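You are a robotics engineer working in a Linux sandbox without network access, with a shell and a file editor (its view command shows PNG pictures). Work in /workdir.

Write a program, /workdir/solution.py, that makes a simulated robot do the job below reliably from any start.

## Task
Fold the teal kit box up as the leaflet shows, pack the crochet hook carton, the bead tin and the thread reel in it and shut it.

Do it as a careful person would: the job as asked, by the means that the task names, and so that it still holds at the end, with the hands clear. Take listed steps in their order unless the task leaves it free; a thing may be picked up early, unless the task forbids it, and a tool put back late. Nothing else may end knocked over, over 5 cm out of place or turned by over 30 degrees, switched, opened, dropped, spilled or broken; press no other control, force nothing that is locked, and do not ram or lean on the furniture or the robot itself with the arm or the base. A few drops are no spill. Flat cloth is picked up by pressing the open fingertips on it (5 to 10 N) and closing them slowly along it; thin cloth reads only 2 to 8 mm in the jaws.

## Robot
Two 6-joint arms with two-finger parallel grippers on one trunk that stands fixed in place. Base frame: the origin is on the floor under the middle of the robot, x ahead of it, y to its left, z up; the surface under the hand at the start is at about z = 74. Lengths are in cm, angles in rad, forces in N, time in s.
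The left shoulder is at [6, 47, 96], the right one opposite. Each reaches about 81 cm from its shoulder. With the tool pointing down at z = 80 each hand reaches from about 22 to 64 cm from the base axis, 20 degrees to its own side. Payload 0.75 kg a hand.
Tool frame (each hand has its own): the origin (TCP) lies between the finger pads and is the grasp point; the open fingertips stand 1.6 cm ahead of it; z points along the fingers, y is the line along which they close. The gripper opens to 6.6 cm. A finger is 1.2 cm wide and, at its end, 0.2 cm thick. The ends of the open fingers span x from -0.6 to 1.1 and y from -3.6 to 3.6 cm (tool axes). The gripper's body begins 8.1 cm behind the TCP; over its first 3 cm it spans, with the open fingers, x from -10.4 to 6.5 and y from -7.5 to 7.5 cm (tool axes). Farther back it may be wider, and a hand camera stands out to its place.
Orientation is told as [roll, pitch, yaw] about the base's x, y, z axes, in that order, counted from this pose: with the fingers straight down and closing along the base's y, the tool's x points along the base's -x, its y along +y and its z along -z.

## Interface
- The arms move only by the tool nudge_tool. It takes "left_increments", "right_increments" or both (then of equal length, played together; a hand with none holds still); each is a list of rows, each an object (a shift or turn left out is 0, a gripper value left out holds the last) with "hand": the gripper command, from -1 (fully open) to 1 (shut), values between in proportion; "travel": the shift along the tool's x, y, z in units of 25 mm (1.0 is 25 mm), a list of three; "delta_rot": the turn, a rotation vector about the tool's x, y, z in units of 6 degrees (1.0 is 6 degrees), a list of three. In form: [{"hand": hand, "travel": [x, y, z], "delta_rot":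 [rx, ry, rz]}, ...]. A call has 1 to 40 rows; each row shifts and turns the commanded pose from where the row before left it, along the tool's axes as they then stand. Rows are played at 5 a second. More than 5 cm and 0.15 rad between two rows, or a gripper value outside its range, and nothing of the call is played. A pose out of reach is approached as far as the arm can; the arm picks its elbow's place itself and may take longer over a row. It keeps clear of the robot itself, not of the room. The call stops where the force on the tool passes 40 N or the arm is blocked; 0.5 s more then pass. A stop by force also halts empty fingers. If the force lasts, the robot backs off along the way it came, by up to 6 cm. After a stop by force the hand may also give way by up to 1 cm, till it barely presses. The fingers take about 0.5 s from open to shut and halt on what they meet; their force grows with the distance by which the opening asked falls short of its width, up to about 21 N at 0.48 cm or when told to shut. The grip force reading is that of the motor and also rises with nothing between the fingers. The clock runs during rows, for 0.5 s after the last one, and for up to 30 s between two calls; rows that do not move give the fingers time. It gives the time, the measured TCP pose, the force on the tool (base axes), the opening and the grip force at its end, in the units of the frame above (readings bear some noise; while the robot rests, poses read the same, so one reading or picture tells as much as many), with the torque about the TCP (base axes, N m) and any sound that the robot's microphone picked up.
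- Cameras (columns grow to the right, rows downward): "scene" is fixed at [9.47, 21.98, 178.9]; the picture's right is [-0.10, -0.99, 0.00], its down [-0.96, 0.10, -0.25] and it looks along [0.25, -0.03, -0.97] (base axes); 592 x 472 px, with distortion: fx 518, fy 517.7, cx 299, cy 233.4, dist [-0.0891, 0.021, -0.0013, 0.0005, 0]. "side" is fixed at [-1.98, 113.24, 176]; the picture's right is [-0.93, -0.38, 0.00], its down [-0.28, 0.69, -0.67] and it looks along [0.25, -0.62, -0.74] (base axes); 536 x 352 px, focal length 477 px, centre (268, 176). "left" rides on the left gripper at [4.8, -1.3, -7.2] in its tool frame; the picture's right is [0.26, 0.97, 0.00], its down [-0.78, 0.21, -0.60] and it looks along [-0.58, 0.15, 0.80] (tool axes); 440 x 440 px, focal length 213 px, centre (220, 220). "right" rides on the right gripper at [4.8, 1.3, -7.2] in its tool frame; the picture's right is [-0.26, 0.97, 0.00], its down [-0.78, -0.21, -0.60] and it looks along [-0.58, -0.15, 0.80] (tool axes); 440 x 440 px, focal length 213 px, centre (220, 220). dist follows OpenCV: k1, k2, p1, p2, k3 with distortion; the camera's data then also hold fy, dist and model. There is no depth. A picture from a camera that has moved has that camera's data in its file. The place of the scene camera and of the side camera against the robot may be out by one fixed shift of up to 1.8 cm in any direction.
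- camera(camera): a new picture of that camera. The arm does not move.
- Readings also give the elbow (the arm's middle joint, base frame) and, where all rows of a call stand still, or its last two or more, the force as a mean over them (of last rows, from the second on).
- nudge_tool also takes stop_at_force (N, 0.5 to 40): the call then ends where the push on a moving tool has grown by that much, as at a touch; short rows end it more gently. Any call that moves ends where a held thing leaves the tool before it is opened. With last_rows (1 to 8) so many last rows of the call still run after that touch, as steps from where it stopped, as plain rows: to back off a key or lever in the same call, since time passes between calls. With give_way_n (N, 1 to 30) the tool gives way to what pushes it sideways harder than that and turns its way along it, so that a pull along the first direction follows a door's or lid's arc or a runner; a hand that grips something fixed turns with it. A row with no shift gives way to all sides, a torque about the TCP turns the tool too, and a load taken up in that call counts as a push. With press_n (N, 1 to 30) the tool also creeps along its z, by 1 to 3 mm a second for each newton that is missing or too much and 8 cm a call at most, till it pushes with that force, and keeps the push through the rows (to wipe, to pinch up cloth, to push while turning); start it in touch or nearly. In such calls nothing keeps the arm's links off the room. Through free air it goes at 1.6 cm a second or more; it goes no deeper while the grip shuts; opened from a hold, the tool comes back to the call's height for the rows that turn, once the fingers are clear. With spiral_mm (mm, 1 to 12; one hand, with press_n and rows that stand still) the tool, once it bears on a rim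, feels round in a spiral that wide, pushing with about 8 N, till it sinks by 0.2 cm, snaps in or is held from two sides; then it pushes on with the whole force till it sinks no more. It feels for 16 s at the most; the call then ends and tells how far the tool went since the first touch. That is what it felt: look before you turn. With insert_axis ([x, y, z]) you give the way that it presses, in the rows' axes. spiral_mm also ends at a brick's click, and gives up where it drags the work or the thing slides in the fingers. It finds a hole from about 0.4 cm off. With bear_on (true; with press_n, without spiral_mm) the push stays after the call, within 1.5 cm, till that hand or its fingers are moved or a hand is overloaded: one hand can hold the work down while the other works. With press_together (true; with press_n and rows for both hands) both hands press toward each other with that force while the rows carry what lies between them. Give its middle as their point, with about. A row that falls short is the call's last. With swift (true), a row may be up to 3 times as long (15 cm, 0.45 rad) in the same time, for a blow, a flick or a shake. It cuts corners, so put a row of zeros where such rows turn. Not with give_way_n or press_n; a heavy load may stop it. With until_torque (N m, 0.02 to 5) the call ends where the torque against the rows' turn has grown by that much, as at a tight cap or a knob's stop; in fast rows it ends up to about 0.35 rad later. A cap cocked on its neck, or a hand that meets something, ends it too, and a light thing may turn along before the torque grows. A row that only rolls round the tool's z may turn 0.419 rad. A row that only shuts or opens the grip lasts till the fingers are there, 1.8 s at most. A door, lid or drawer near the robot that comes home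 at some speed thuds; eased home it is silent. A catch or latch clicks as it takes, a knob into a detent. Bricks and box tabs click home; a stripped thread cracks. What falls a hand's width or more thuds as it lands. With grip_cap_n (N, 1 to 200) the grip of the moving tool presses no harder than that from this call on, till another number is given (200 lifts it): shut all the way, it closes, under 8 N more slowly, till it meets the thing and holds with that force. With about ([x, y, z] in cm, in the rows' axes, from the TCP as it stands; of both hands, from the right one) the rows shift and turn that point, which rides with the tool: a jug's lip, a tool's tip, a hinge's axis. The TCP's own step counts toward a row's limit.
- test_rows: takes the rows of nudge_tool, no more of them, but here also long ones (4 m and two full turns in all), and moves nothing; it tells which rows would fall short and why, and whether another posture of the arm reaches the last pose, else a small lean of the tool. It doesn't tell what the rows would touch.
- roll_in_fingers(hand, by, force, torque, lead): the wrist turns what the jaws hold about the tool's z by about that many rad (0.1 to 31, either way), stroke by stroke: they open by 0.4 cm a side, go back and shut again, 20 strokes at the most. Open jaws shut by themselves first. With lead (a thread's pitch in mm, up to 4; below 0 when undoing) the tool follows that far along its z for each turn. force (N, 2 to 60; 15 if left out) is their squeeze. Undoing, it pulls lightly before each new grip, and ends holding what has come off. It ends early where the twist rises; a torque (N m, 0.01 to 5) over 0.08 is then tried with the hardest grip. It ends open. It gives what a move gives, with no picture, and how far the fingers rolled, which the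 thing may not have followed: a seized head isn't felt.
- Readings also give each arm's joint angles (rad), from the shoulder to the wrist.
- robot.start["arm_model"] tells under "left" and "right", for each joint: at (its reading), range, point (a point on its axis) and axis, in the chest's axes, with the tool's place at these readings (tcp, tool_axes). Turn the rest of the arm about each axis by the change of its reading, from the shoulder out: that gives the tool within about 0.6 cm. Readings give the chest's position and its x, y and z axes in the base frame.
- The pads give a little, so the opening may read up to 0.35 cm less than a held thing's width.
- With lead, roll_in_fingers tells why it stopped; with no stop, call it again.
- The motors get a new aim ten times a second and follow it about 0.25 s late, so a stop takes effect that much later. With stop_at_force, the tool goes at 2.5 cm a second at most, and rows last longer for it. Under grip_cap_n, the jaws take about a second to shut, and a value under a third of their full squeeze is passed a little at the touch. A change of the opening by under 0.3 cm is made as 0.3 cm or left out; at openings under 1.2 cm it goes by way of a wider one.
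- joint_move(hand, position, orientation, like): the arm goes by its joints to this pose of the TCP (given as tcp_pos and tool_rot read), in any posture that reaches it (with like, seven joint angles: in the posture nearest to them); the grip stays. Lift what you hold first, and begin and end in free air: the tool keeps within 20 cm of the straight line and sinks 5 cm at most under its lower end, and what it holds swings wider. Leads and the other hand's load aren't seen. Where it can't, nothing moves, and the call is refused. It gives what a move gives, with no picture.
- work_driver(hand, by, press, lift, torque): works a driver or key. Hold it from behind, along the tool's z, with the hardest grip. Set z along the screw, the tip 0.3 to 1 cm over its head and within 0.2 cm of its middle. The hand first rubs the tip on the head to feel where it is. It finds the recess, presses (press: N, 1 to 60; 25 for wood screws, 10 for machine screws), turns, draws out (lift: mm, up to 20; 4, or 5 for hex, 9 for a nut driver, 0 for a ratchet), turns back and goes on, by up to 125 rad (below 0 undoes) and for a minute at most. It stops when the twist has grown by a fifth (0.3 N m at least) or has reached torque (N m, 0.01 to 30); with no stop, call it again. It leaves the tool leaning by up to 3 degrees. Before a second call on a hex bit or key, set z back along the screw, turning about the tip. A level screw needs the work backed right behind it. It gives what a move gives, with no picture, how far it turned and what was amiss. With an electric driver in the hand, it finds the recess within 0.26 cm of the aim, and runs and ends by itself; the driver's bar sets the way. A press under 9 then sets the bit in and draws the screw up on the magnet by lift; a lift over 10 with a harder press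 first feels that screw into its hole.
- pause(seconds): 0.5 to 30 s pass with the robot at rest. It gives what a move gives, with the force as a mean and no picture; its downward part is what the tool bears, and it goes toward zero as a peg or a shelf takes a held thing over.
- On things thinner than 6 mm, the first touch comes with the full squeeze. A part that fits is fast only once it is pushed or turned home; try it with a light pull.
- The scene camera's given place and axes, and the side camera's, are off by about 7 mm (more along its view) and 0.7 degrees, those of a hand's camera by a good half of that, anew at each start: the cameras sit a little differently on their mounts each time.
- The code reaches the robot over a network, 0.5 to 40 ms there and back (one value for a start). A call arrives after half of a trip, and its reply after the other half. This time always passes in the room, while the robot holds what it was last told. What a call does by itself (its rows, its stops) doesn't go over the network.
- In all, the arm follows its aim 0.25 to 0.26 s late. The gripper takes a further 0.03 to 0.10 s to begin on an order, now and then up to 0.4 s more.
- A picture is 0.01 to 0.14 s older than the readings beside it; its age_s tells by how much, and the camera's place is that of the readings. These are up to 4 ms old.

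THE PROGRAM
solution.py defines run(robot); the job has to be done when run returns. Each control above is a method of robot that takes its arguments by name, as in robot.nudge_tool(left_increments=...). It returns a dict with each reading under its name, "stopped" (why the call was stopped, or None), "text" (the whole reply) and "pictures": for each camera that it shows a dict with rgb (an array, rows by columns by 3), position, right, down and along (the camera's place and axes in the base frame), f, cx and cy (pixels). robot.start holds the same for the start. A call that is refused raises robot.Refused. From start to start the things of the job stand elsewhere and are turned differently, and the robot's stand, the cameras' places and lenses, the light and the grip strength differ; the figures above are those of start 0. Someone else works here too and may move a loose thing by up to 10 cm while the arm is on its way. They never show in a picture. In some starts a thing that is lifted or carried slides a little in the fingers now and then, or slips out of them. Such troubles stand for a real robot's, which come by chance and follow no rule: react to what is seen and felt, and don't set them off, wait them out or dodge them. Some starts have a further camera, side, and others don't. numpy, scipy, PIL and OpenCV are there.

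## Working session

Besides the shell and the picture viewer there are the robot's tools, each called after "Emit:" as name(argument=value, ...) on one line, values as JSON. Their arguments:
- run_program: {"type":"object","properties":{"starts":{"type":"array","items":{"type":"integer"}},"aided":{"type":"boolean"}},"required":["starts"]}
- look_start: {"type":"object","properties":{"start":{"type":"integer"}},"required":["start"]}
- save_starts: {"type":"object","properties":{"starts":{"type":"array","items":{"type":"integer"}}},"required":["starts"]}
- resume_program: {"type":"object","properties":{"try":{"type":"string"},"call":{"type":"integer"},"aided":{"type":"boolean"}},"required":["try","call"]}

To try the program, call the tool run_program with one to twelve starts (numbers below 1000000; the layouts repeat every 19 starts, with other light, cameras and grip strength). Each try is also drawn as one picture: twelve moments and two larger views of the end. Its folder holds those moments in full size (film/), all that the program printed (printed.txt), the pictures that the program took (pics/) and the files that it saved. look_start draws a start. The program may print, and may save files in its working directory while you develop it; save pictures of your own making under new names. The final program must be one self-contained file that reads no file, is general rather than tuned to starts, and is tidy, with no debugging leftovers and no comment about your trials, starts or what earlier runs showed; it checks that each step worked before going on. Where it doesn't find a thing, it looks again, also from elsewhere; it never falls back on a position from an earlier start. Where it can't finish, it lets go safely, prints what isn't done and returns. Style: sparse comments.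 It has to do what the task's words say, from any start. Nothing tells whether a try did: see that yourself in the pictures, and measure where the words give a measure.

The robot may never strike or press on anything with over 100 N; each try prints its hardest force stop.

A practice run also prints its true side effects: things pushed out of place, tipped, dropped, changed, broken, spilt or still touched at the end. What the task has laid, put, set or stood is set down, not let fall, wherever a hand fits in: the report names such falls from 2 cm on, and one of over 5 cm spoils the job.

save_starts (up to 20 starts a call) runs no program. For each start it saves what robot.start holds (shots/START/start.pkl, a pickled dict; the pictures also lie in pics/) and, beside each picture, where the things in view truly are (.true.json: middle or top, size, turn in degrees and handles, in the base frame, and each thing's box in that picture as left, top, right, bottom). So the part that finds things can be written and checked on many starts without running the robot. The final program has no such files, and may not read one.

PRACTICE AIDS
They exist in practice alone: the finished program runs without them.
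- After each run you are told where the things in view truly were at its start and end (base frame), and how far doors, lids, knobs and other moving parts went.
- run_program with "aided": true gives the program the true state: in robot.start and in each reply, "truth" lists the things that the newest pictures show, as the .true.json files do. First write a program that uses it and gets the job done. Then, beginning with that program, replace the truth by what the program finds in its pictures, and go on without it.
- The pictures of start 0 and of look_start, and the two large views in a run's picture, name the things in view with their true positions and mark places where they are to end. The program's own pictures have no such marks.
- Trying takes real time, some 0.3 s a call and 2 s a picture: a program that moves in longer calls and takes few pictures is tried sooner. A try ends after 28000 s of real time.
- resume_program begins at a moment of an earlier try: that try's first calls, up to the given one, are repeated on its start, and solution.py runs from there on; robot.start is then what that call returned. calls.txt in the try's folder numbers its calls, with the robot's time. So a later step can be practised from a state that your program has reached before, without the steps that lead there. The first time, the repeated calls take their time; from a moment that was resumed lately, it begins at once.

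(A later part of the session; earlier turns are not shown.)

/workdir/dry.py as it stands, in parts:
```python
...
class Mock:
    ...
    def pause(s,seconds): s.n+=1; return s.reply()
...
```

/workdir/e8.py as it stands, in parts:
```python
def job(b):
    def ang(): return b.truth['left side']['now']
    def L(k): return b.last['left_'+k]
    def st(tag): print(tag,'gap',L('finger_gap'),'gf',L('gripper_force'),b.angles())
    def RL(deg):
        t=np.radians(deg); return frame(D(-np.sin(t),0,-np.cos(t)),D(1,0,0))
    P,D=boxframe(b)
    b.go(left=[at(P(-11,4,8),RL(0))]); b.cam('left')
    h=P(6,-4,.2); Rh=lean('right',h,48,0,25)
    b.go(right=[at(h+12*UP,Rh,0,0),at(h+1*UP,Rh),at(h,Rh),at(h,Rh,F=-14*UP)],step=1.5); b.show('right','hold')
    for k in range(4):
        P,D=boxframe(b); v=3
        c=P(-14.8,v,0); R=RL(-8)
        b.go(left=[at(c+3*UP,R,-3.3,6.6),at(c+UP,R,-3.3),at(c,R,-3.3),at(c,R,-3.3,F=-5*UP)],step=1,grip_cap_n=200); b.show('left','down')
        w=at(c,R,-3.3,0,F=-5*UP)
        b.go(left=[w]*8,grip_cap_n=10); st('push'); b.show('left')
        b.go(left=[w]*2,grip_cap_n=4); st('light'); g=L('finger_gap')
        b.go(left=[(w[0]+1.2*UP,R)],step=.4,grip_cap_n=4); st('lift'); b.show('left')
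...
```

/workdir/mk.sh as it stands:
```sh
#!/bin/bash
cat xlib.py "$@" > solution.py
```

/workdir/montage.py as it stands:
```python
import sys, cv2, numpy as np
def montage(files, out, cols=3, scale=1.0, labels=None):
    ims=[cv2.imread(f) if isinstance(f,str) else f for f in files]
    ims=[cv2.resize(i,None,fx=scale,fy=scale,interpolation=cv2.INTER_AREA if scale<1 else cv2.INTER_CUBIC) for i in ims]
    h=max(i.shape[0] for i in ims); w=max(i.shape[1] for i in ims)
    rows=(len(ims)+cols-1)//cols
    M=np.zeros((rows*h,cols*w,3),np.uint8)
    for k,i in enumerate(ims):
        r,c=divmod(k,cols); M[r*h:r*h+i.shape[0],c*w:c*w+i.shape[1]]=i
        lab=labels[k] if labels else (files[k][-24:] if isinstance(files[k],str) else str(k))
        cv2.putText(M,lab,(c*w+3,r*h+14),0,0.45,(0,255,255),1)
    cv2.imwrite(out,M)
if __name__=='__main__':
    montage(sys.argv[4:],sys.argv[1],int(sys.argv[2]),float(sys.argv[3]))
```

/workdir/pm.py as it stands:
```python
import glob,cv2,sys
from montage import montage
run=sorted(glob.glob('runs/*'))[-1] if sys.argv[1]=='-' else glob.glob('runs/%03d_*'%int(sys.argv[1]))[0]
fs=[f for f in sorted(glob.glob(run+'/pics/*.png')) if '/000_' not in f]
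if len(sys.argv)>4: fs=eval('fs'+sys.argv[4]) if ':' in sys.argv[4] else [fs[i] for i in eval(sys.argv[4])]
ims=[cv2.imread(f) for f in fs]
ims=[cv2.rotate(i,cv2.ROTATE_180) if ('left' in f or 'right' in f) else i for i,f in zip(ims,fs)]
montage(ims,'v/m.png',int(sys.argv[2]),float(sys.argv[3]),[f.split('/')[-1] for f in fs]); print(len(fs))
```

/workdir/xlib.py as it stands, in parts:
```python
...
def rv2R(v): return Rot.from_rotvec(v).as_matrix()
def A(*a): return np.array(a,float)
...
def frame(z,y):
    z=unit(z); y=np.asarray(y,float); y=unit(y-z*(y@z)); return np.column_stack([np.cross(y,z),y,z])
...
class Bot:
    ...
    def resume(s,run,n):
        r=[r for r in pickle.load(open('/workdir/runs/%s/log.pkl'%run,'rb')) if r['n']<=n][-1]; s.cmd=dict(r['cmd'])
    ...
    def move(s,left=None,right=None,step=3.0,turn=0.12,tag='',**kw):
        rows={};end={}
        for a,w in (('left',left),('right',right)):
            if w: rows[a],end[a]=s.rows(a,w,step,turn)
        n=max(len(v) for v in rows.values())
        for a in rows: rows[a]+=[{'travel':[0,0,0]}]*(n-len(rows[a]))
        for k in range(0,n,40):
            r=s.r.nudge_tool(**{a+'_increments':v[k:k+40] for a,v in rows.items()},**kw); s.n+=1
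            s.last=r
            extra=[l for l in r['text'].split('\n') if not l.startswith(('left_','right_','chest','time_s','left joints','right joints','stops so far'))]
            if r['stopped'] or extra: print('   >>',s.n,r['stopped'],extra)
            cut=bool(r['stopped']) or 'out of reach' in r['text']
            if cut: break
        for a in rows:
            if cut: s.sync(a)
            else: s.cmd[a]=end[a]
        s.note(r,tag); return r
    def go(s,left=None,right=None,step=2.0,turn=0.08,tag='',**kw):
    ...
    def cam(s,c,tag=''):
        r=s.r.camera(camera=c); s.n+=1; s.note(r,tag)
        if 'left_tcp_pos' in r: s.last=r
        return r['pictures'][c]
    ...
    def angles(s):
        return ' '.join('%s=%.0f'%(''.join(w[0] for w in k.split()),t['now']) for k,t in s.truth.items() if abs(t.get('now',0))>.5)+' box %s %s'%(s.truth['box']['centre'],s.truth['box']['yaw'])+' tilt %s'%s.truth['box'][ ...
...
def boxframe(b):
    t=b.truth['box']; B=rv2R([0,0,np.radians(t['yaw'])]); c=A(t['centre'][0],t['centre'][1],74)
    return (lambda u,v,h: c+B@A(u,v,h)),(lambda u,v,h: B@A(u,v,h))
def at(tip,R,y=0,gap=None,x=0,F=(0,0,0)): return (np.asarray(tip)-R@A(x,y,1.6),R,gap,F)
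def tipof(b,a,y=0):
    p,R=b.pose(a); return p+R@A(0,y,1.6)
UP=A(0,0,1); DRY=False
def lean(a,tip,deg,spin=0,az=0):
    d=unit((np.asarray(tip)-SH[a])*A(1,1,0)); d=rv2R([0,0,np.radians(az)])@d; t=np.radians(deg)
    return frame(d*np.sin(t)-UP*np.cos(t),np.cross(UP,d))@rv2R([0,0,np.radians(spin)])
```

Emit:
run_program(starts=[1], aided=true)

```text
start 1: the program ran to its end; ended at 34 s after 23 calls; force stops 0; side effects: kit box is still touched; picture: runs/019_start1/film.png
truly, at the start (base frame, cm): teal kit box middle [35.8, 16.9, 74.1], turned 11.0 degrees; crochet hook carton middle [33.2, -21.2, 74.8], turned -4.0 degrees; teal kit box inside top [35.8, 17.0, 74.2], turned 11.0 degrees; bead tin middle [35.0, -11.1, 74.9], turned -81.0 degrees; thread reel middle [45.2, -8.0, 74.9], turned -93.0 degrees; teal kit box left side middle [24.7, 14.8, 74.1], turned to -0.0 degrees (shut 90.0, open 0.0); teal kit box front wall middle [37.9, 5.9, 74.1], turned to -0.0 degrees (shut 90.0, open 0.0); teal kit box inner wall middle [39.0, 0.2, 74.1], turned to -0.0 degrees (shut 90.0, open 0.0); teal kit box left front ear middle [26.8, 3.8, 74.1], turned to -0.0 degrees (shut 90.0, open 0.0); teal kit box wall top middle [38.4, 3.0, 74.1], turned to -0.0 degrees (shut 90.0, open 0.0); teal kit box back wall middle [33.7, 27.9, 74.1], turned to -0.0 degrees (shut 90.0, open 0.0); teal kit box left back ear middle [22.7, 25.7, 74.1], turned to 0.0 degrees (shut 90.0, open 0.0); teal kit box right side middle [46.9, 19.0, 74.1], turned to -0.0 degrees (shut 90.0, open 0.0); teal kit box right front ear middle [49.0, 8.0, 74.1], turned to -0.0 degrees (shut 90.0, open 0.0); teal kit box right back ear middle [44.8, 29.9, 74.1], turned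 to 0.0 degrees (shut 90.0, open 0.0); teal kit box lid middle [31.7, 38.5, 74.1], turned to 0.0 degrees (shut 90.0, open 0.0)
truly, at the end (base frame, cm): teal kit box middle [35.8, 16.9, 74.1], turned 11.0 degrees; crochet hook carton middle [33.2, -21.2, 74.8], turned -4.0 degrees; teal kit box inside top [35.8, 17.0, 74.2], turned 11.0 degrees; bead tin middle [35.0, -11.1, 74.9], turned -81.0 degrees; thread reel middle [45.2, -8.0, 74.9], turned -93.0 degrees; teal kit box left side middle [24.7, 14.8, 74.1], turned to -0.0 degrees (shut 90.0, open 0.0); teal kit box right side middle [46.9, 19.0, 74.1], turned to 0.0 degrees (shut 90.0, open 0.0); teal kit box front wall middle [37.9, 5.9, 74.1], turned to 0.0 degrees (shut 90.0, open 0.0); teal kit box right front ear middle [49.0, 8.0, 74.1], turned to 0.0 degrees (shut 90.0, open 0.0); teal kit box left back ear middle [22.7, 25.7, 74.1], turned to 0.0 degrees (shut 90.0, open 0.0); teal kit box wall top middle [38.4, 3.0, 74.1], turned to -0.0 degrees (shut 90.0, open 0.0); teal kit box inner wall middle [39.0, 0.2, 74.1], turned to -0.0 degrees (shut 90.0, open 0.0); teal kit box back wall middle [33.7, 27.9, 74.1], turned to 0.0 degrees (shut 90.0, open 0.0); teal kit box left front ear middle [26.8, 3.8, 74.1], turned to -0.0 degrees (shut 90.0, open 0.0); teal kit box right back ear middle [44.8, 29.9, 74.1], turned to 0.0 degrees (shut 90.0, open 0.0); teal kit box left lid wing middle [21.4, 36.9, 74.1], turned to -0.0 degrees (shut 90.0, open 0.0)
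truly, parts that move: teal kit box left side turns from 90 (shut) to 0 (open) degrees: -0 at the start, -0 to -0 on the way, -0 at the end; teal kit box front wall turns from 90 (shut) to 0 (open) degrees: -0 at the start, -0 to -0 on the way, 0 at the end; teal kit box inner wall turns from 90 (shut) to 0 (open) degrees: -0 at the start, -0 to -0 on the way, -0 at the end; teal kit box left front ear turns from 90 (shut) to 0 (open) degrees: -0 at the start, -0 to -0 on the way, -0 at the end; teal kit box wall top turns from 90 (shut) to 0 (open) degrees: -0 at the start, -0 to -0 on the way, -0 at the end; teal kit box back wall turns from 90 (shut) to 0 (open) degrees: -0 at the start, -0 to -0 on the way, 0 at the end; teal kit box left back ear turns from 90 (shut) to 0 (open) degrees: 0 at the start, 0 to 0 on the way, 0 at the end; teal kit box right side turns from 90 (shut) to 0 (open) degrees: -0 at the start, -0 to -0 on the way, 0 at the end
6 cm and 0.0 rad)"]
light gap 2.94 gf 0.0  box [35.8, 16.9, 74.1] 11.0 tilt 0
   >> 12 None ["left hand out of reach, approached as far as the arm can: row 1 (row 1: the arm would meet the robot's body; short by 0.6 cm and 0.0 rad)"]
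lift gap 1.44 gf 0.1  box [35.8, 16.9, 74.1] 11.0 tilt 0
12  left p [23.74 18.02 77.36] err [0. 0. 0.] [0. 0. 0.] F [-0.9, 0.7, 4.3] gap 1.44
   >> 14 None ["left hand out of reach, approached as far as the arm can: row 2 (row 2: the arm would meet the robot's body; short by 2.8 cm and 0.035 rad)"]
14 down left p [24.33 18.13 78.45] err [0. 0. 0.] [0. 0. 0.] F [14.7, 0.8, -13.5] gap 6.35
   >> 15 None ["left hand out of reach, approached as far as the arm can: row 1 (row 1: the arm would meet the robot's body; short by 2.3 cm and 0.017 rad)"]
push gap 4.03 gf 0.1  box [35.8, 16.9, 74.1] 11.0 tilt 0
15  left p [23.48 17.55 78.7 ] err [0. 0. 0.] [0. 0. 0.] F [1.8, -1.8, -7.3] gap 4.03
   >> 16 None ["left hand out of reach, approached as far as the arm can: row 1 (row 1: the arm would meet the robot's body; short by 1.2 cm and 0.017 rad)"]
light gap 2.42 gf 0.1  box [35.8, 16.9, 74.1] 11.0 tilt 0
   >> 17 None ["left hand out of reach, approached as far as the arm can: row 3 (row 3: the arm would meet the robot's body; short by 0.3 cm and 0.0 rad)"]
lift gap 0.1 gf 0.0  box [35.8, 16.9, 74.1] 11.0 tilt 0
17  left p [23.52 18.01 77.42] err [0. 0. 0.] [0. 0. 0.] F [1.2, -1.7, 4.9] gap 0.1
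   >> 19 None ["left hand out of reach, approached as far as the arm can: row 2 (row 2: the arm would meet the robot's body; short by 2.6 cm and 0.035 rad)"]
19 down left p [24.33 18.47 78.49] err [0. 0. 0.] [0. 0. 0.] F [12.4, 2.1, -12.4] gap 6.35
   >> 20 None ["left hand out of reach, approached as far as the arm can: row 1 (row 1: the arm would meet the robot's body; short by 2.3 cm and 0.017 rad)"]
push gap 3.88 gf 0.1  box [35.8, 16.9, 74.1] 11.0 tilt 0
20  left p [23.64 17.93 78.77] err [0. 0. 0.] [0. 0. 0.] F [2.7, -4.1, -6.3] gap 3.88
   >> 21 None ["left hand out of reach, approached as far as the arm can: row 1 (row 1: the arm would meet the robot's body; short by 0.9 cm and 0.0 rad)"]
light gap 2.66 gf 0.1  box [35.8, 16.9, 74.1] 11.0 tilt 0
   >> 22 None ["left hand out of reach, approached as far as the arm can: row 3 (row 3: the arm would meet the robot's body; short by 0.3 cm and 0.0 rad)"]
lift gap 0.74 gf 0.2  box [35.8, 16.9, 74.1] 11.0 tilt 0
22  left p [23.51 17.82 77.41] err [0. 0. 0.] [0. 0. 0.] F [1.0, -3.5, 4.0] gap 0.74
```

```bash
cd /workdir
python3 - <<'E'
s=open('e8.py').read()
s=s.replace("    b.go(left=[at(P(-11,4,8),RL(0))]); b.cam('left')\n","""    p=P(0,0,.2); Rd=lean('left',p,15); q=A(40.5,8.5,74.2)
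    b.go(left=[at(p+6*UP,Rd,0,0),at(p+UP,Rd)]); b.cam('left')
    b.go(left=[at(p,Rd),at(p,Rd,F=-6*UP),at(q,Rd,F=-6*UP),at(q,Rd),at(q+3*UP,Rd)],step=.7); st('drag')
    if DRY: b.truth['box']['centre']=[41,8,74]
    P,D=boxframe(b)
    b.go(left=[at(P(-11,4,8),RL(0),0,6.6)]); b.cam('left')
""").replace("h=P(6,-4,.2); Rh=lean('right',h,48,0,25)","h=P(5,-3,.2); Rh=lean('right',h,42,0,20)").replace("F=-14*UP","F=-10*UP")
open('e8.py','w').write(s)
s=open('xlib.py').read()
s=s.replace("print('   >>',s.n,r['stopped'],extra)","print('   >>',s.n,str(r['stopped'] or extra)[:170])")
open('xlib.py','w').write(s)
E
./mk.sh e8.py; python3 dry.py 5 | grep '  \['
```

```text
   [17] clear 1.1 low 1.7 l d47 q6 0.8..0.8 q7 0.6..0.6
   [19] clear 1.2 low 1.7 l d47 q6 0.8..0.9 q7 0.5..0.6
   [20] clear 1.1 low 1.7 l d47 q6 0.8..0.9 q7 0.5..0.6
   [22] clear 1.2 low 1.7 l d47 q6 0.8..0.9 q7 0.5..0.6
   [23] clear 1.1 low 1.7 l d47 q6 0.8..0.9 q7 0.5..0.6
   [24] clear 1.4 low 1.7 l d47 q6 0.8..0.9 q7 0.5..0.6
```

Emit:
run_program(starts=[5], aided=true)

```text
start 5: the program ran to its end; ended at 111 s after 31 calls; force stops 0; side effects: kit box is still touched; picture: runs/020_start5/film.png
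truly, at the start (base frame, cm): teal kit box middle [46.8, 6.6, 74.1], turned -1.0 degrees; crochet hook carton middle [41.3, -33.9, 74.8], turned -35.0 degrees; teal kit box inside top [46.8, 6.7, 74.2], turned -1.0 degrees; bead tin middle [33.6, -22.1, 74.9], turned -60.0 degrees; thread reel middle [55.9, -17.4, 74.9], turned -78.0 degrees; teal kit box left side middle [35.5, 6.8, 74.1], turned to -0.0 degrees (shut 90.0, open 0.0); teal kit box left front ear middle [35.3, -4.3, 74.1], turned to -0.0 degrees (shut 90.0, open 0.0); teal kit box left back ear middle [35.7, 17.9, 74.1], turned to 0.0 degrees (shut 90.0, open 0.0); teal kit box front wall middle [46.6, -4.6, 74.1], turned to -0.0 degrees (shut 90.0, open 0.0); teal kit box inner wall middle [46.4, -10.4, 74.1], turned to -0.0 degrees (shut 90.0, open 0.0); teal kit box wall top middle [46.5, -7.5, 74.1], turned to -0.0 degrees (shut 90.0, open 0.0); teal kit box back wall middle [47.0, 17.8, 74.1], turned to -0.0 degrees (shut 90.0, open 0.0); teal kit box left lid wing middle [36.8, 29.1, 74.1], turned to 0.0 degrees (shut 90.0, open 0.0); teal kit box right side middle [58.1, 6.4, 74.1], turned to -0.0 degrees (shut 90.0, open 0.0); teal kit box lid middle [47.2, 28.6, 74.1], turned to 0.0 degrees (shut 90.0, open 0.0); teal kit box right front ear middle [57.8, -4.8, 74.1], turned to -0.0 degrees (shut 90.0, open 0.0)
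truly, at the end (base frame, cm): teal kit box middle [43.7, 7.5, 74.1], turned -6.0 degrees; crochet hook carton middle [41.3, -33.9, 74.8], turned -35.0 degrees; teal kit box inside top [43.7, 7.6, 74.2], turned -6.0 degrees; bead tin middle [33.6, -22.1, 74.9], turned -60.0 degrees; thread reel middle [55.9, -17.4, 74.9], turned -78.0 degrees; teal kit box right side middle [55.0, 6.2, 74.1], turned to 0.3 degrees (shut 90.0, open 0.0); teal kit box front wall middle [42.5, -3.6, 74.1], turned to 0.0 degrees (shut 90.0, open 0.0); teal kit box left side middle [32.6, 8.7, 75.0], turned to 18.7 degrees (shut 90.0, open 0.0); teal kit box right front ear middle [53.7, -4.8, 74.1], turned to 0.1 degrees (shut 90.0, open 0.0); teal kit box wall top middle [42.2, -6.5, 74.1], turned to -0.0 degrees (shut 90.0, open 0.0); teal kit box left back ear middle [33.9, 19.7, 75.0], turned to 0.8 degrees (shut 90.0, open 0.0); teal kit box inner wall middle [41.9, -9.4, 74.1], turned to -0.0 degrees (shut 90.0, open 0.0); teal kit box back wall middle [45.0, 18.6, 74.1], turned to 0.1 degrees (shut 90.0, open 0.0); teal kit box left front ear middle [31.5, -2.4, 75.0], turned to 1.1 degrees (shut 90.0, open 0.0); teal kit box right back ear middle [56.2, 17.3, 74.1], turned to 0.5 degrees (shut 90.0, open 0.0); teal kit box left lid wing middle [35.9, 30.8, 74.1], turned to 0.0 degrees (shut 90.0, open 0.0)
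truly, parts that move: teal kit box left side turns from 90 (shut) to 0 (open) degrees: -0 at the start, -0.1 to 30.1 on the way, 18.7 at the end; teal kit box left front ear turns from 90 (shut) to 0 (open) degrees: -0 at the start, -0 to 1.3 on the way, 1.1 at the end; teal kit box left back ear turns from 90 (shut) to 0 (open) degrees: 0 at the start, 0 to 0.9 on the way, 0.8 at the end; teal kit box front wall turns from 90 (shut) to 0 (open) degrees: -0 at the start, -0 to 0.1 on the way, 0 at the end; teal kit box inner wall turns from 90 (shut) to 0 (open) degrees: -0 at the start, -0 to -0 on the way, -0 at the end; teal kit box wall top turns from 90 (shut) to 0 (open) degrees: -0 at the start, -0 to -0 on the way, -0 at the end; teal kit box back wall turns from 90 (shut) to 0 (open) degrees: -0 at the start, -0 to 0.1 on the way, 0.1 at the end; teal kit box left lid wing turns from 90 (shut) to 0 (open) degrees: 0 at the start, 0 to 0 on the way, 0 at the end
drag gap 0.0 gf 26.3  box [42.9, 7.7, 74.1] -4.0 tilt 0
6 hold right p [47.59  3.31 75.89] err [ 0.26 -0.04  0.5 ] [-0.7 -1.2  1.1] F [10.5, 10.4, 14.2] gap 0.0
7 down left p [31.18 11.7  75.99] err [-0.3   0.19 -0.05] [0.3 0.5 0.4] F [3.7, -4.1, 10.1] gap 6.55
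push gap 1.07 gf 10.2  box [43.1, 7.7, 74.1] -4.0 tilt 0
8  left p [30.12 11.84 75.57] err [-1.36  0.33 -0.47] [1.2 1.6 0.3] F [-4.5, -2.7, 11.8] gap 1.07
light gap 0.96 gf 19.6  box [43.1, 7.7, 74.1] -4.0 tilt 0
lift gap 0.0 gf 21.4 lfe=1 lbe=1 box [43.3, 7.7, 74.1] -5.0 tilt 0
10  left p [31.53 11.19 77.5 ] err [ 0.05 -0.32  0.26] [-0.2 -0.3 -0.7] F [-0.4, 0.2, -7.4] gap 0.0
12 down left p [31.74 11.99 75.98] err [-0.11  0.28 -0.06] [0.2 0.6 0.6] F [4.3, -3.0, 12.0] gap 6.55
push gap 1.15 gf 8.7 lfe=1 lbe=1 box [43.4, 7.6, 74.1] -5.0 tilt 0
13  left p [30.57 12.09 75.57] err [-1.28  0.38 -0.47] [1.2 1.8 0.6] F [-8.1, 0.9, 11.0] gap 1.15
light gap 1.0 gf 17.4 lfe=1 lbe=1 box [43.4, 7.6, 74.1] -5.0 tilt 0
lift gap 0.63 gf 5.4 ls=11 lfe=1 lbe=1 box [43.8, 7.5, 74.1] -6.0 tilt 0
15  left p [30.84 11.86 76.71] err [-1.01  0.15 -0.53] [ 1.2  1.3 -0.1] F [-11.8, 4.3, -8.8] gap 0.63
lift gap 0.59 gf 3.4 ls=30 lfe=1 lbe=1 box [43.8, 7.4, 74.1] -6.0 tilt 0
lift gap 0.0 gf 8.6 ls=19 lfe=1 lbe=1 box [43.9, 7.4, 74.1] -6.0 tilt 0
100 gap 6.59 gf 0.1 ls=19 lfe=1 lbe=1 box [43.9, 7.4, 74.1] -6.0 tilt 0
150 gap 6.59 gf 0.1 ls=19 lfe=1 lbe=1 box [43.9, 7.4, 74.1] -6.0 tilt 0
180 gap 6.47 gf 0.0 ls=19 lfe=1 lbe=1 box [43.9, 7.4, 74.1] -6.0 tilt 0
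rel gap 6.59 gf 0.0 ls=19 lfe=1 lbe=1 box [43.8, 7.4, 74.1] -6.0 tilt 0
rel gap 6.59 gf 0.1 ls=19 lfe=1 lbe=1 box [43.8, 7.5, 74.1] -6.0 tilt 0
rel gap 6.59 gf 0.1 ls=19 lfe=1 lbe=1 box [43.8, 7.5, 74.1] -6.0 tilt 0
30s gap 6.59 gf 0.1 ls=19 lfe=1 lbe=1 box [43.7, 7.5, 74.1] -6.0 tilt 0
```

```bash
cd /workdir && python3 pm.py - 4 0.8; ls runs/020_start5/film
```

```text
6
00_0s.png
01_9s.png
02_20s.png
03_30s.png
04_35s.png
05_42s.png
06_47s.png
07_55s.png
08_69s.png
09_78s.png
10_111s.png
11_111s.png
```

View /workdir/v/m.png

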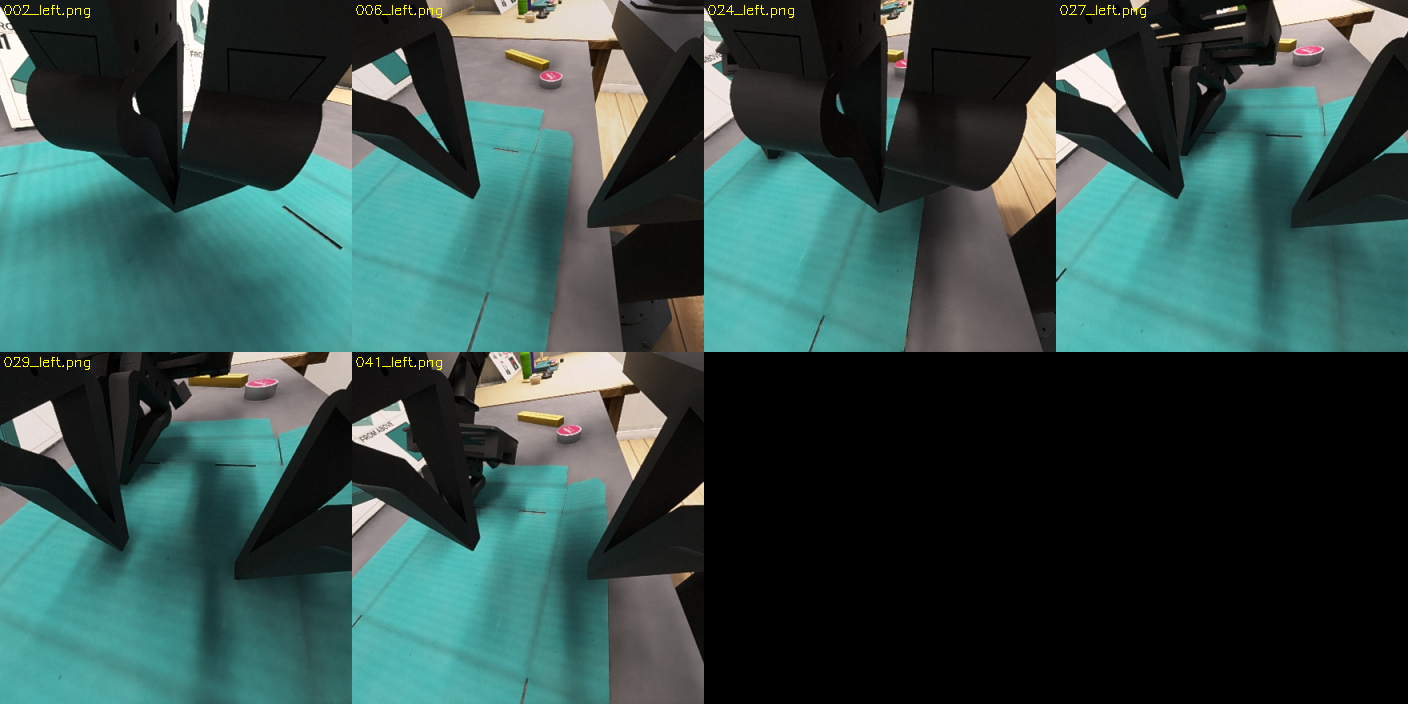

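```bash
cd /workdir
cat > prim.py <<'E'
def tipframe(o,sgn,roll=-5,pitch=0):
    # o: outward direction of the flap; sgn: side (tool y) of the working finger
    t=np.radians(roll); R=frame(o*np.sin(t)-UP*np.cos(t),o*sgn)
    return R@rv2R([0,np.radians(pitch),0])
def scoop(b,a,c,o,L,R,sgn,over=.9,keep=.7,top=42,F=5,step=1.2):
    def T(r,h,F=0): return at(c+o*r+UP*h,R,sgn*3.3,6.6,F=-F*UP)
    b.go(**{a:[T(L+1,3),T(L+1,.8)]})
    b.go(**{a:[T(L+1,0),T(L+1,0,F),T(L-over,0,F)]},step=.6)
    lag=(tipof(b,a,sgn*3.3)-c)@o-L
    r=L-keep; t=np.radians(top)
    b.go(**{a:[T(r*np.cos(x),L*np.sin(x)) for x in (t/3,2*t/3,t)]},step=step*1.3)
    return lag
def sweep(b,a,c,o,L,R,sgn,t0,t1,press=0):
    h0=np.clip(L*np.sin(np.radians(t0))-.3,.5,1.3)
    def T(t,F=0):
        g=float(np.interp(t,[60,110],[6.6,2.6])); x=np.radians(t)
        p=o*(L*np.cos(x)-.4*np.cos(x))+UP*(L*np.sin(x)-h0) if t<=90 else (L-h0)*(o*np.cos(x)+UP*np.sin(x))+UP*.3*(t-90)/90
        return at(c+p,R,sgn*g/2,g,F=-F*UP)
    h=max(L*np.sin(np.radians(t0))-h0,.3)
    b.go(**{a:[at(c+o*(L+1.2)+UP*4,R,sgn*3.3,6.6),at(c+o*(L+1.2)+UP*h,R,sgn*3.3,6.6)]})
    ts=list(np.linspace(t0+5,t1,int((t1-t0)/9)+1))
    b.go(**{a:[T(t) for t in ts]+([T(t1,press)] if press else [])})
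    return T
E
cat > mk.sh <<'E'
#!/bin/bash
cat xlib.py prim.py $1 > solution.py
E
cat > e9.py <<'E'
def job(b):
    def ang(): return b.truth['left side']['now']
    def st(tag): print(b.n,tag,b.angles())
    P,D=boxframe(b)
    p=P(0,0,.2); Rd=lean('left',p,15); q=A(38.5,9,74.2)
    b.go(left=[at(p+6*UP,Rd,0,0),at(p+UP,Rd)]); b.cam('left')
    b.go(left=[at(p,Rd),at(p,Rd,F=-6*UP),at(q,Rd,F=-6*UP),at(q,Rd),at(q+3*UP,Rd)],step=.7); st('drag')
    if DRY: b.truth['box']['centre']=[41,8,74]
    P,D=boxframe(b)
    b.go(left=[at(P(-11,4,8),tipframe(D(-1,0,0),-1),0,6.6)]); b.cam('left')
    h=P(4,-2,.2); Rh=lean('right',h,40,0,10)
    b.go(right=[at(h+12*UP,Rh,0,0),at(h+1*UP,Rh),at(h,Rh),at(h,Rh,F=-10*UP)],step=1.5)
    for k in range(4):
        P,D=boxframe(b); c=P(-8.6,3,0); o=D(-1,0,0); R=tipframe(o,-1)
        lag=scoop(b,'left',c,o,5.4,R,-1); st('scoop lag %.2f'%lag)
        b.go(left=[at(c+o*6.6+4*UP,R,-3.3)]); st('off')
        if ang()>6 or DRY: break
    else: return
    P,D=boxframe(b); c=P(-8.6,3,0); o=D(-1,0,0); R=tipframe(o,-1)
    T=sweep(b,'left',c,o,5.4,R,-1,ang() or 12,150); st('150'); b.cam('left')
    def rel():
        b.go(left=[T(t) for t in range(150,79,-10)]+[at(c+o*4+UP*5,R,-3.3,6.6)]); st('rel')
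    rel()
    b.go(left=[T(t) for t in range(70,181,10)]+[T(180,8)]); st('180'); b.cam('left'); rel()
    b.go(left=[T(t) for t in range(70,181,10)]+[T(180,8)]); b.r.pause(seconds=15); rel()
    b.go(left=[T(t) for t in range(70,181,10)]+[at(c-o*1.2+.3*UP,R,-1.3),at(c-o*1.2+.3*UP,R,-1.3,F=-15*UP),T(180)]); rel()
    b.r.pause(seconds=30); b.cam('left'); st('30s')
E
./mk.sh e9.py; python3 dry.py 5 | grep '  \['
```

```text
   [12] clear 0.5 low 2.1 l d47 q6 0.7..0.9 q7 0.5..0.7
   [14] clear 0.5 low 2.1 l d47 q6 0.9..0.9 q7 0.5..0.7
   [15] clear 0.2 low 2.1 l d47 q6 0.8..0.9 q7 0.6..0.7
   [17] clear 0.2 low 2.1 l d47 q6 0.8..0.9 q7 0.5..0.7
   [18] clear 0.2 low 2.1 l d47 q6 0.8..0.9 q7 0.6..0.7
   [20] clear 0.2 low 2.1 l d47 q6 0.8..0.9 q7 0.5..0.7
   [21] clear 0.2 low 2.1 l d47 q6 0.8..0.9 q7 0.6..0.7
   [22] clear 0.2 low 2.1 l d47 q6 0.8..0.9 q7 0.5..0.7
```

Emit:
run_program(starts=[5], aided=true)

```text
start 5: the program ran to its end; ended at 44 s after 22 calls; force stops 0; side effects: kit box is still touched; picture: runs/021_start5/film.png
truly, at the start (base frame, cm): teal kit box middle [46.8, 6.6, 74.1], turned -1.0 degrees; crochet hook carton middle [41.3, -33.9, 74.8], turned -35.0 degrees; teal kit box inside top [46.8, 6.7, 74.2], turned -1.0 degrees; bead tin middle [33.6, -22.1, 74.9], turned -60.0 degrees; thread reel middle [55.9, -17.4, 74.9], turned -78.0 degrees; teal kit box left side middle [35.5, 6.8, 74.1], turned to -0.0 degrees (shut 90.0, open 0.0); teal kit box left front ear middle [35.3, -4.3, 74.1], turned to -0.0 degrees (shut 90.0, open 0.0); teal kit box left back ear middle [35.7, 17.9, 74.1], turned to 0.0 degrees (shut 90.0, open 0.0); teal kit box front wall middle [46.6, -4.6, 74.1], turned to -0.0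 degrees (shut 90.0, open 0.0); teal kit box inner wall middle [46.4, -10.4, 74.1], turned to -0.0 degrees (shut 90.0, open 0.0); teal kit box wall top middle [46.5, -7.5, 74.1], turned to -0.0 degrees (shut 90.0, open 0.0); teal kit box back wall middle [47.0, 17.8, 74.1], turned to -0.0 degrees (shut 90.0, open 0.0); teal kit box left lid wing middle [36.8, 29.1, 74.1], turned to 0.0 degrees (shut 90.0, open 0.0); teal kit box right side middle [58.1, 6.4, 74.1], turned to -0.0 degrees (shut 90.0, open 0.0); teal kit box lid middle [47.2, 28.6, 74.1], turned to 0.0 degrees (shut 90.0, open 0.0); teal kit box right front ear middle [57.8, -4.8, 74.1], turned to -0.0 degrees (shut 90.0, open 0.0)
truly, at the end (base frame, cm): teal kit box middle [41.8, 7.8, 74.1], turned -4.0 degrees; crochet hook carton middle [41.3, -33.9, 74.8], turned -35.0 degrees; teal kit box inside top [41.8, 8.0, 74.2], turned -4.0 degrees; bead tin middle [33.6, -22.1, 74.9], turned -60.0 degrees; thread reel middle [55.9, -17.4, 74.9], turned -78.0 degrees; teal kit box left side middle [30.6, 8.7, 74.1], turned to 0.1 degrees (shut 90.0, open 0.0); teal kit box right side middle [53.1, 7.0, 74.1], turned to 0.1 degrees (shut 90.0, open 0.0); teal kit box front wall middle [41.0, -3.3, 74.1], turned to 0.0 degrees (shut 90.0, open 0.0); teal kit box left back ear middle [31.4, 19.8, 74.1], turned to 0.1 degrees (shut 90.0, open 0.0); teal kit box right front ear middle [52.2, -4.1, 74.1], turned to 0.0 degrees (shut 90.0, open 0.0); teal kit box wall top middle [40.8, -6.2, 74.1], turned to 0.0 degrees (shut 90.0, open 0.0); teal kit box inner wall middle [40.5, -9.1, 74.1], turned to -0.0 degrees (shut 90.0, open 0.0); teal kit box left front ear middle [29.7, -2.4, 74.1], turned to 0.0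 degrees (shut 90.0, open 0.0); teal kit box back wall middle [42.7, 19.0, 74.1], turned to 0.0 degrees (shut 90.0, open 0.0); teal kit box right back ear middle [53.9, 18.1, 74.1], turned to 0.1 degrees (shut 90.0, open 0.0); teal kit box left lid wing middle [33.2, 30.9, 74.1], turned to 0.0 degrees (shut 90.0, open 0.0)
truly, parts that move: teal kit box left side turns from 90 (shut) to 0 (open) degrees: -0 at the start, -0 to 0.4 on the way, 0.1 at the end; teal kit box left front ear turns from 90 (shut) to 0 (open) degrees: -0 at the start, -0 to -0 on the way, 0 at the end; teal kit box left back ear turns from 90 (shut) to 0 (open) degrees: 0 at the start, 0 to 0.1 on the way, 0.1 at the end; teal kit box front wall turns from 90 (shut) to 0 (open) degrees: -0 at the start, -0 to -0 on the way, 0 at the end; teal kit box inner wall turns from 90 (shut) to 0 (open) degrees: -0 at the start, -0 to -0 on the way, -0 at the end; teal kit box wall top turns from 90 (shut) to 0 (open) degrees: -0 at the start, -0 to -0 on the way, 0 at the end; teal kit box back wall turns from 90 (shut) to 0 (open) degrees: -0 at the start, -0 to -0 on the way, 0 at the end; teal kit box left lid wing turns from 90 (shut) to 0 (open) degrees: 0 at the start, 0 to 0.1 on the way, 0 at the end
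3 drag  box [41.8, 7.9, 74.1] -4.0 tilt 0
9 scoop lag -0.01  box [41.9, 7.9, 74.1] -4.0 tilt 0
10 off  box [41.9, 7.9, 74.1] -4.0 tilt 0
13 scoop lag 0.12  box [41.9, 7.9, 74.1] -4.0 tilt 0
14 off  box [41.9, 7.9, 74.1] -4.0 tilt 0
17 scoop lag -0.04  box [41.8, 7.9, 74.1] -4.0 tilt 0
18 off  box [41.8, 7.9, 74.1] -4.0 tilt 0
21 scoop lag -0.08  box [41.8, 7.8, 74.1] -4.0 tilt 0
22 off  box [41.8, 7.8, 74.1] -4.0 tilt 0
```

```bash
cd /workdir && cat > e10.py <<'E'
def job(b):
    P,D=boxframe(b); p=P(-3,4,.15); Rd=lean('left',p,0)
    b.go(left=[at(p+6*UP,Rd,0,0),at(p+1.5*UP,Rd)]); b.cam('left')
    def c(): return A(*b.truth['box']['centre'])
    for h in (.6,.4,.2,0,-.2):
        b.go(left=[at(p+h*UP,Rd)],step=.3); print('h',h,(tipof(b,'left')-p).round(2),b.last['left_contact_force'],(c()-P(0,0,.1)).round(1))
    for F,d in ((0,A(-1,0,0)),(3,A(1,0,0)),(6,A(-1,0,0)),(12,A(1,0,0)),(3,A(0,1,0)),(3,A(0,-1,0))):
        b.go(left=[at(p+2*UP,Rd),at(p+UP,Rd),at(p,Rd),at(p,Rd,F=-F*UP)],step=.5); c0=c(); t0=tipof(b,'left'); s='F %d z %.2f:'%(F,t0[2])
        for x in (.5,1,1.5,2.5,4):
            b.go(left=[at(p+d*x,Rd,F=-F*UP)],step=.5); s+=' %.1f/%.2f/%.1f'%(x,(tipof(b,'left')-t0)@d,(c()-c0)@d)
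        s+=' F%s'%b.last['left_contact_force']
        p=p+d*4
        b.go(left=[at(p,Rd)]*3); s+=' unload %.2f/%.1f'%((tipof(b,'left')-t0)@d,(c()-c0)@d)
        b.go(left=[at(p+UP,Rd)],step=.3); s+=' up %.2f/%.1f'%((tipof(b,'left')-t0)@d,(c()-c0)@d)
        print(s)
E
./mk.sh e10.py; python3 dry.py 5 | grep '  \['
```

```text
(no output)
```

Emit:
run_program(starts=[5], aided=true)

```text
start 5: the program ran to its end; ended at 62 s after 55 calls; force stops 0; side effects: none; picture: runs/022_start5/film.png
truly, at the start (base frame, cm): teal kit box middle [46.8, 6.6, 74.1], turned -1.0 degrees; crochet hook carton middle [41.3, -33.9, 74.8], turned -35.0 degrees; teal kit box inside top [46.8, 6.7, 74.2], turned -1.0 degrees; bead tin middle [33.6, -22.1, 74.9], turned -60.0 degrees; thread reel middle [55.9, -17.4, 74.9], turned -78.0 degrees; teal kit box left side middle [35.5, 6.8, 74.1], turned to -0.0 degrees (shut 90.0, open 0.0); teal kit box left front ear middle [35.3, -4.3, 74.1], turned to -0.0 degrees (shut 90.0, open 0.0); teal kit box left back ear middle [35.7, 17.9, 74.1], turned to 0.0 degrees (shut 90.0, open 0.0); teal kit box front wall middle [46.6, -4.6, 74.1], turned to -0.0 degrees (shut 90.0, open 0.0); teal kit box inner wall middle [46.4, -10.4, 74.1], turned to -0.0 degrees (shut 90.0, open 0.0); teal kit box wall top middle [46.5, -7.5, 74.1], turned to -0.0 degrees (shut 90.0, open 0.0); teal kit box back wall middle [47.0, 17.8, 74.1], turned to -0.0 degrees (shut 90.0, open 0.0); teal kit box left lid wing middle [36.8, 29.1, 74.1], turned to 0.0 degrees (shut 90.0, open 0.0); teal kit box right side middle [58.1, 6.4, 74.1], turned to -0.0 degrees (shut 90.0, open 0.0); teal kit box lid middle [47.2, 28.6,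 74.1], turned to 0.0 degrees (shut 90.0, open 0.0); teal kit box right front ear middle [57.8, -4.8, 74.1], turned to -0.0 degrees (shut 90.0, open 0.0)
truly, at the end (base frame, cm): teal kit box middle [48.6, 5.7, 74.1], turned -1.0 degrees; crochet hook carton middle [41.3, -33.9, 74.8], turned -35.0 degrees; teal kit box inside top [48.6, 5.8, 74.2], turned -1.0 degrees; bead tin middle [33.6, -22.1, 74.9], turned -60.0 degrees; thread reel middle [55.9, -17.4, 74.9], turned -78.0 degrees; teal kit box left side middle [37.3, 5.9, 74.1], turned to 0.2 degrees (shut 90.0, open 0.0); teal kit box back wall middle [48.9, 16.8, 74.1], turned to 0.0 degrees (shut 90.0, open 0.0); teal kit box left back ear middle [37.6, 17.0, 74.1], turned to 0.1 degrees (shut 90.0, open 0.0); teal kit box front wall middle [48.4, -5.5, 74.1], turned to 0.0 degrees (shut 90.0, open 0.0); teal kit box left front ear middle [37.1, -5.2, 74.1], turned to -0.0 degrees (shut 90.0, open 0.0); teal kit box right side middle [59.9, 5.4, 74.1], turned to 0.0 degrees (shut 90.0, open 0.0); teal kit box right back ear middle [60.1, 16.5, 74.1], turned to 0.0 degrees (shut 90.0, open 0.0); teal kit box wall top middle [48.3, -8.4, 74.1], turned to 0.0 degrees (shut 90.0, open 0.0); teal kit box lid middle [49.1, 27.6, 74.1], turned to -0.0 degrees (shut 90.0, open 0.0); teal kit box left lid wing middle [38.7, 28.2, 74.1], turned to 0.0 degrees (shut 90.0, open 0.0); teal kit box inner wall middle [48.2, -11.3, 74.1], turned to -0.0 degrees (shut 90.0, open 0.0)
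truly, parts that move: teal kit box left side turns from 90 (shut) to 0 (open) degrees: -0 at the start, -0 to 0.2 on the way, 0.2 at the end; teal kit box left front ear turns from 90 (shut) to 0 (open) degrees: -0 at the start, -0 to -0 on the way, -0 at the end; teal kit box left back ear turns from 90 (shut) to 0 (open) degrees: 0 at the start, 0 to 0.1 on the way, 0.1 at the end; teal kit box front wall turns from 90 (shut) to 0 (open) degrees: -0 at the start, -0 to 0.2 on the way, 0 at the end; teal kit box inner wall turns from 90 (shut) to 0 (open) degrees: -0 at the start, -0 to -0 on the way, -0 at the end; teal kit box wall top turns from 90 (shut) to 0 (open) degrees: -0 at the start, -0 to -0 on the way, 0 at the end; teal kit box back wall turns from 90 (shut) to 0 (open) degrees: -0 at the start, -0 to 0.1 on the way, 0 at the end; teal kit box left lid wing turns from 90 (shut) to 0 (open) degrees: 0 at the start, 0 to 0 on the way, 0 at the end
h 0.6 [-0.   -0.12  0.73] [2.4, -1.9, 4.4] [0. 0. 0.]
h 0.4 [-0.08 -0.07  0.42] [2.6, -2.1, 3.5] [0. 0. 0.]
h 0.2 [-0.13 -0.02  0.19] [-1.2, 1.7, 3.6] [0. 0. 0.]
h 0 [-0.19  0.01  0.01] [-4.0, 4.1, 5.2] [0. 0. 0.]
h -0.2 [-0.19  0.01 -0.01] [-7.6, 7.6, 6.8] [0. 0. 0.]
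F 0 z 74.15: 0.5/0.45/0.1 1.0/1.06/0.1 1.5/1.50/0.1 2.5/2.54/0.1 4.0/4.03/0.1 F[9.8, -11.7, -6.8] unload 4.07/0.1 up 4.24/0.1
F 3 z 74.14: 0.5/0.48/0.3 1.0/0.95/0.5 1.5/1.46/0.7 2.5/2.52/1.0 4.0/4.02/1.1 F[-12.4, 11.0, 3.1] unload 4.26/1.1 up 4.32/1.1
F 6 z 74.15: 0.5/0.42/0.3 1.0/1.03/0.7 1.5/1.52/1.1 2.5/2.46/1.8 4.0/3.94/2.8 F[11.7, -10.0, -3.1] unload 3.78/2.9 up 3.85/2.9
F 12 z 74.15: 0.5/-0.00/0.0 1.0/0.31/0.3 1.5/0.88/0.9 2.5/1.90/1.9 4.0/3.25/3.3 F[-15.2, 8.8, 14.6] unload 4.24/3.6 up 4.44/3.6
F 3 z 74.15: 0.5/0.26/0.2 1.0/0.83/0.4 1.5/1.36/0.6 2.5/2.37/0.9 4.0/3.91/1.4 F[11.1, -10.7, -5.2] unload 3.67/1.4 up 3.63/1.4
F 3 z 74.12: 0.5/0.45/0.3 1.0/0.98/0.7 1.5/1.47/1.0 2.5/2.44/1.3 4.0/3.93/1.8 F[-11.1, 12.7, 4.1] unload 4.25/1.8 up 4.35/1.8
```

```bash
cd /workdir
cat > e11.py <<'E'
def job(b):
    def ang(): return b.truth['left side']['now']
    def L(k): return b.last['left_'+k]
    b.resume('021_start5',6); b.cam('left')
    for roll,pitch,F,over,cap,step in [(-5,0,12,1,3,.6),(-5,0,12,1,5,.6),(-5,0,12,1,8,.6),(-5,0,12,1,1.5,.6),(-5,0,12,2,None,.6),(-5,0,12,3,None,.6),(-2.5,0,12,1,4,.6),(-12,0,12,1,4,.6),(-25,0,12,1,4,.6),(-5,12,12,1,4,.6),(-5,-12,12,1,4,.6),(-5,0,12,1,4,.2),(-5,0,12,1,4,2)]:
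        P,D=boxframe(b); c=P(-14,0,0); o=D(-1,0,0); R=tipframe(o,-1,roll,pitch)
        def T(r,h,F=0,g=6.6): return at(c+o*r+UP*h,R,-3.3,g,F=-F*UP,x=.25-.55*np.sign(pitch))
        b.go(left=[T(1,2.5),T(1,.8)],grip_cap_n=200)
        b.go(left=[T(.8,0),T(.8,0,F),T(-over,0,F)],step=.6); t=tipof(b,'left',-3.3)
        s='%s at %.2f z %.2f'%((roll,pitch,F,over,cap,step),(t-c)@o,t[2])
        kw=dict(grip_cap_n=cap) if cap else {}; g=0 if cap else 6.6
        if cap: b.go(left=[T(-over,0,F,g)]*4,**kw); s+=' g %.2f f %.1f'%(L('finger_gap'),L('gripper_force'))
        b.go(left=[T(-over,0,0,g),T(-over,1.2,0,g)],step=step,**kw); t=tipof(b,'left',-L('finger_gap')/2)
        s+=' | a %.1f g %.2f f %.1f at %.2f z %.2f'%(ang(),L('finger_gap'),L('gripper_force'),(t-c)@o,t[2])
        if ang()>2:
            b.go(left=[T(-over,1.2,0,g)]*12,**kw); s+=' | a %.1f'%ang()
        b.go(left=[T(2,1.2,0,6.6),T(2,2.5)],grip_cap_n=200); print(s,'-> %.1f'%ang(),b.truth['box']['centre'][:2])
        if ang()>2: break
E
./mk.sh e11.py; head -8 runs/021_start5/calls.txt
```

```text
1 4.2 s nudge_tool
2 4.2 s camera
3 9.5 s nudge_tool
4 12.5 s nudge_tool
5 12.5 s camera
6 21.0 s nudge_tool
7 22.6 s nudge_tool
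8 24.7 s nudge_tool
```

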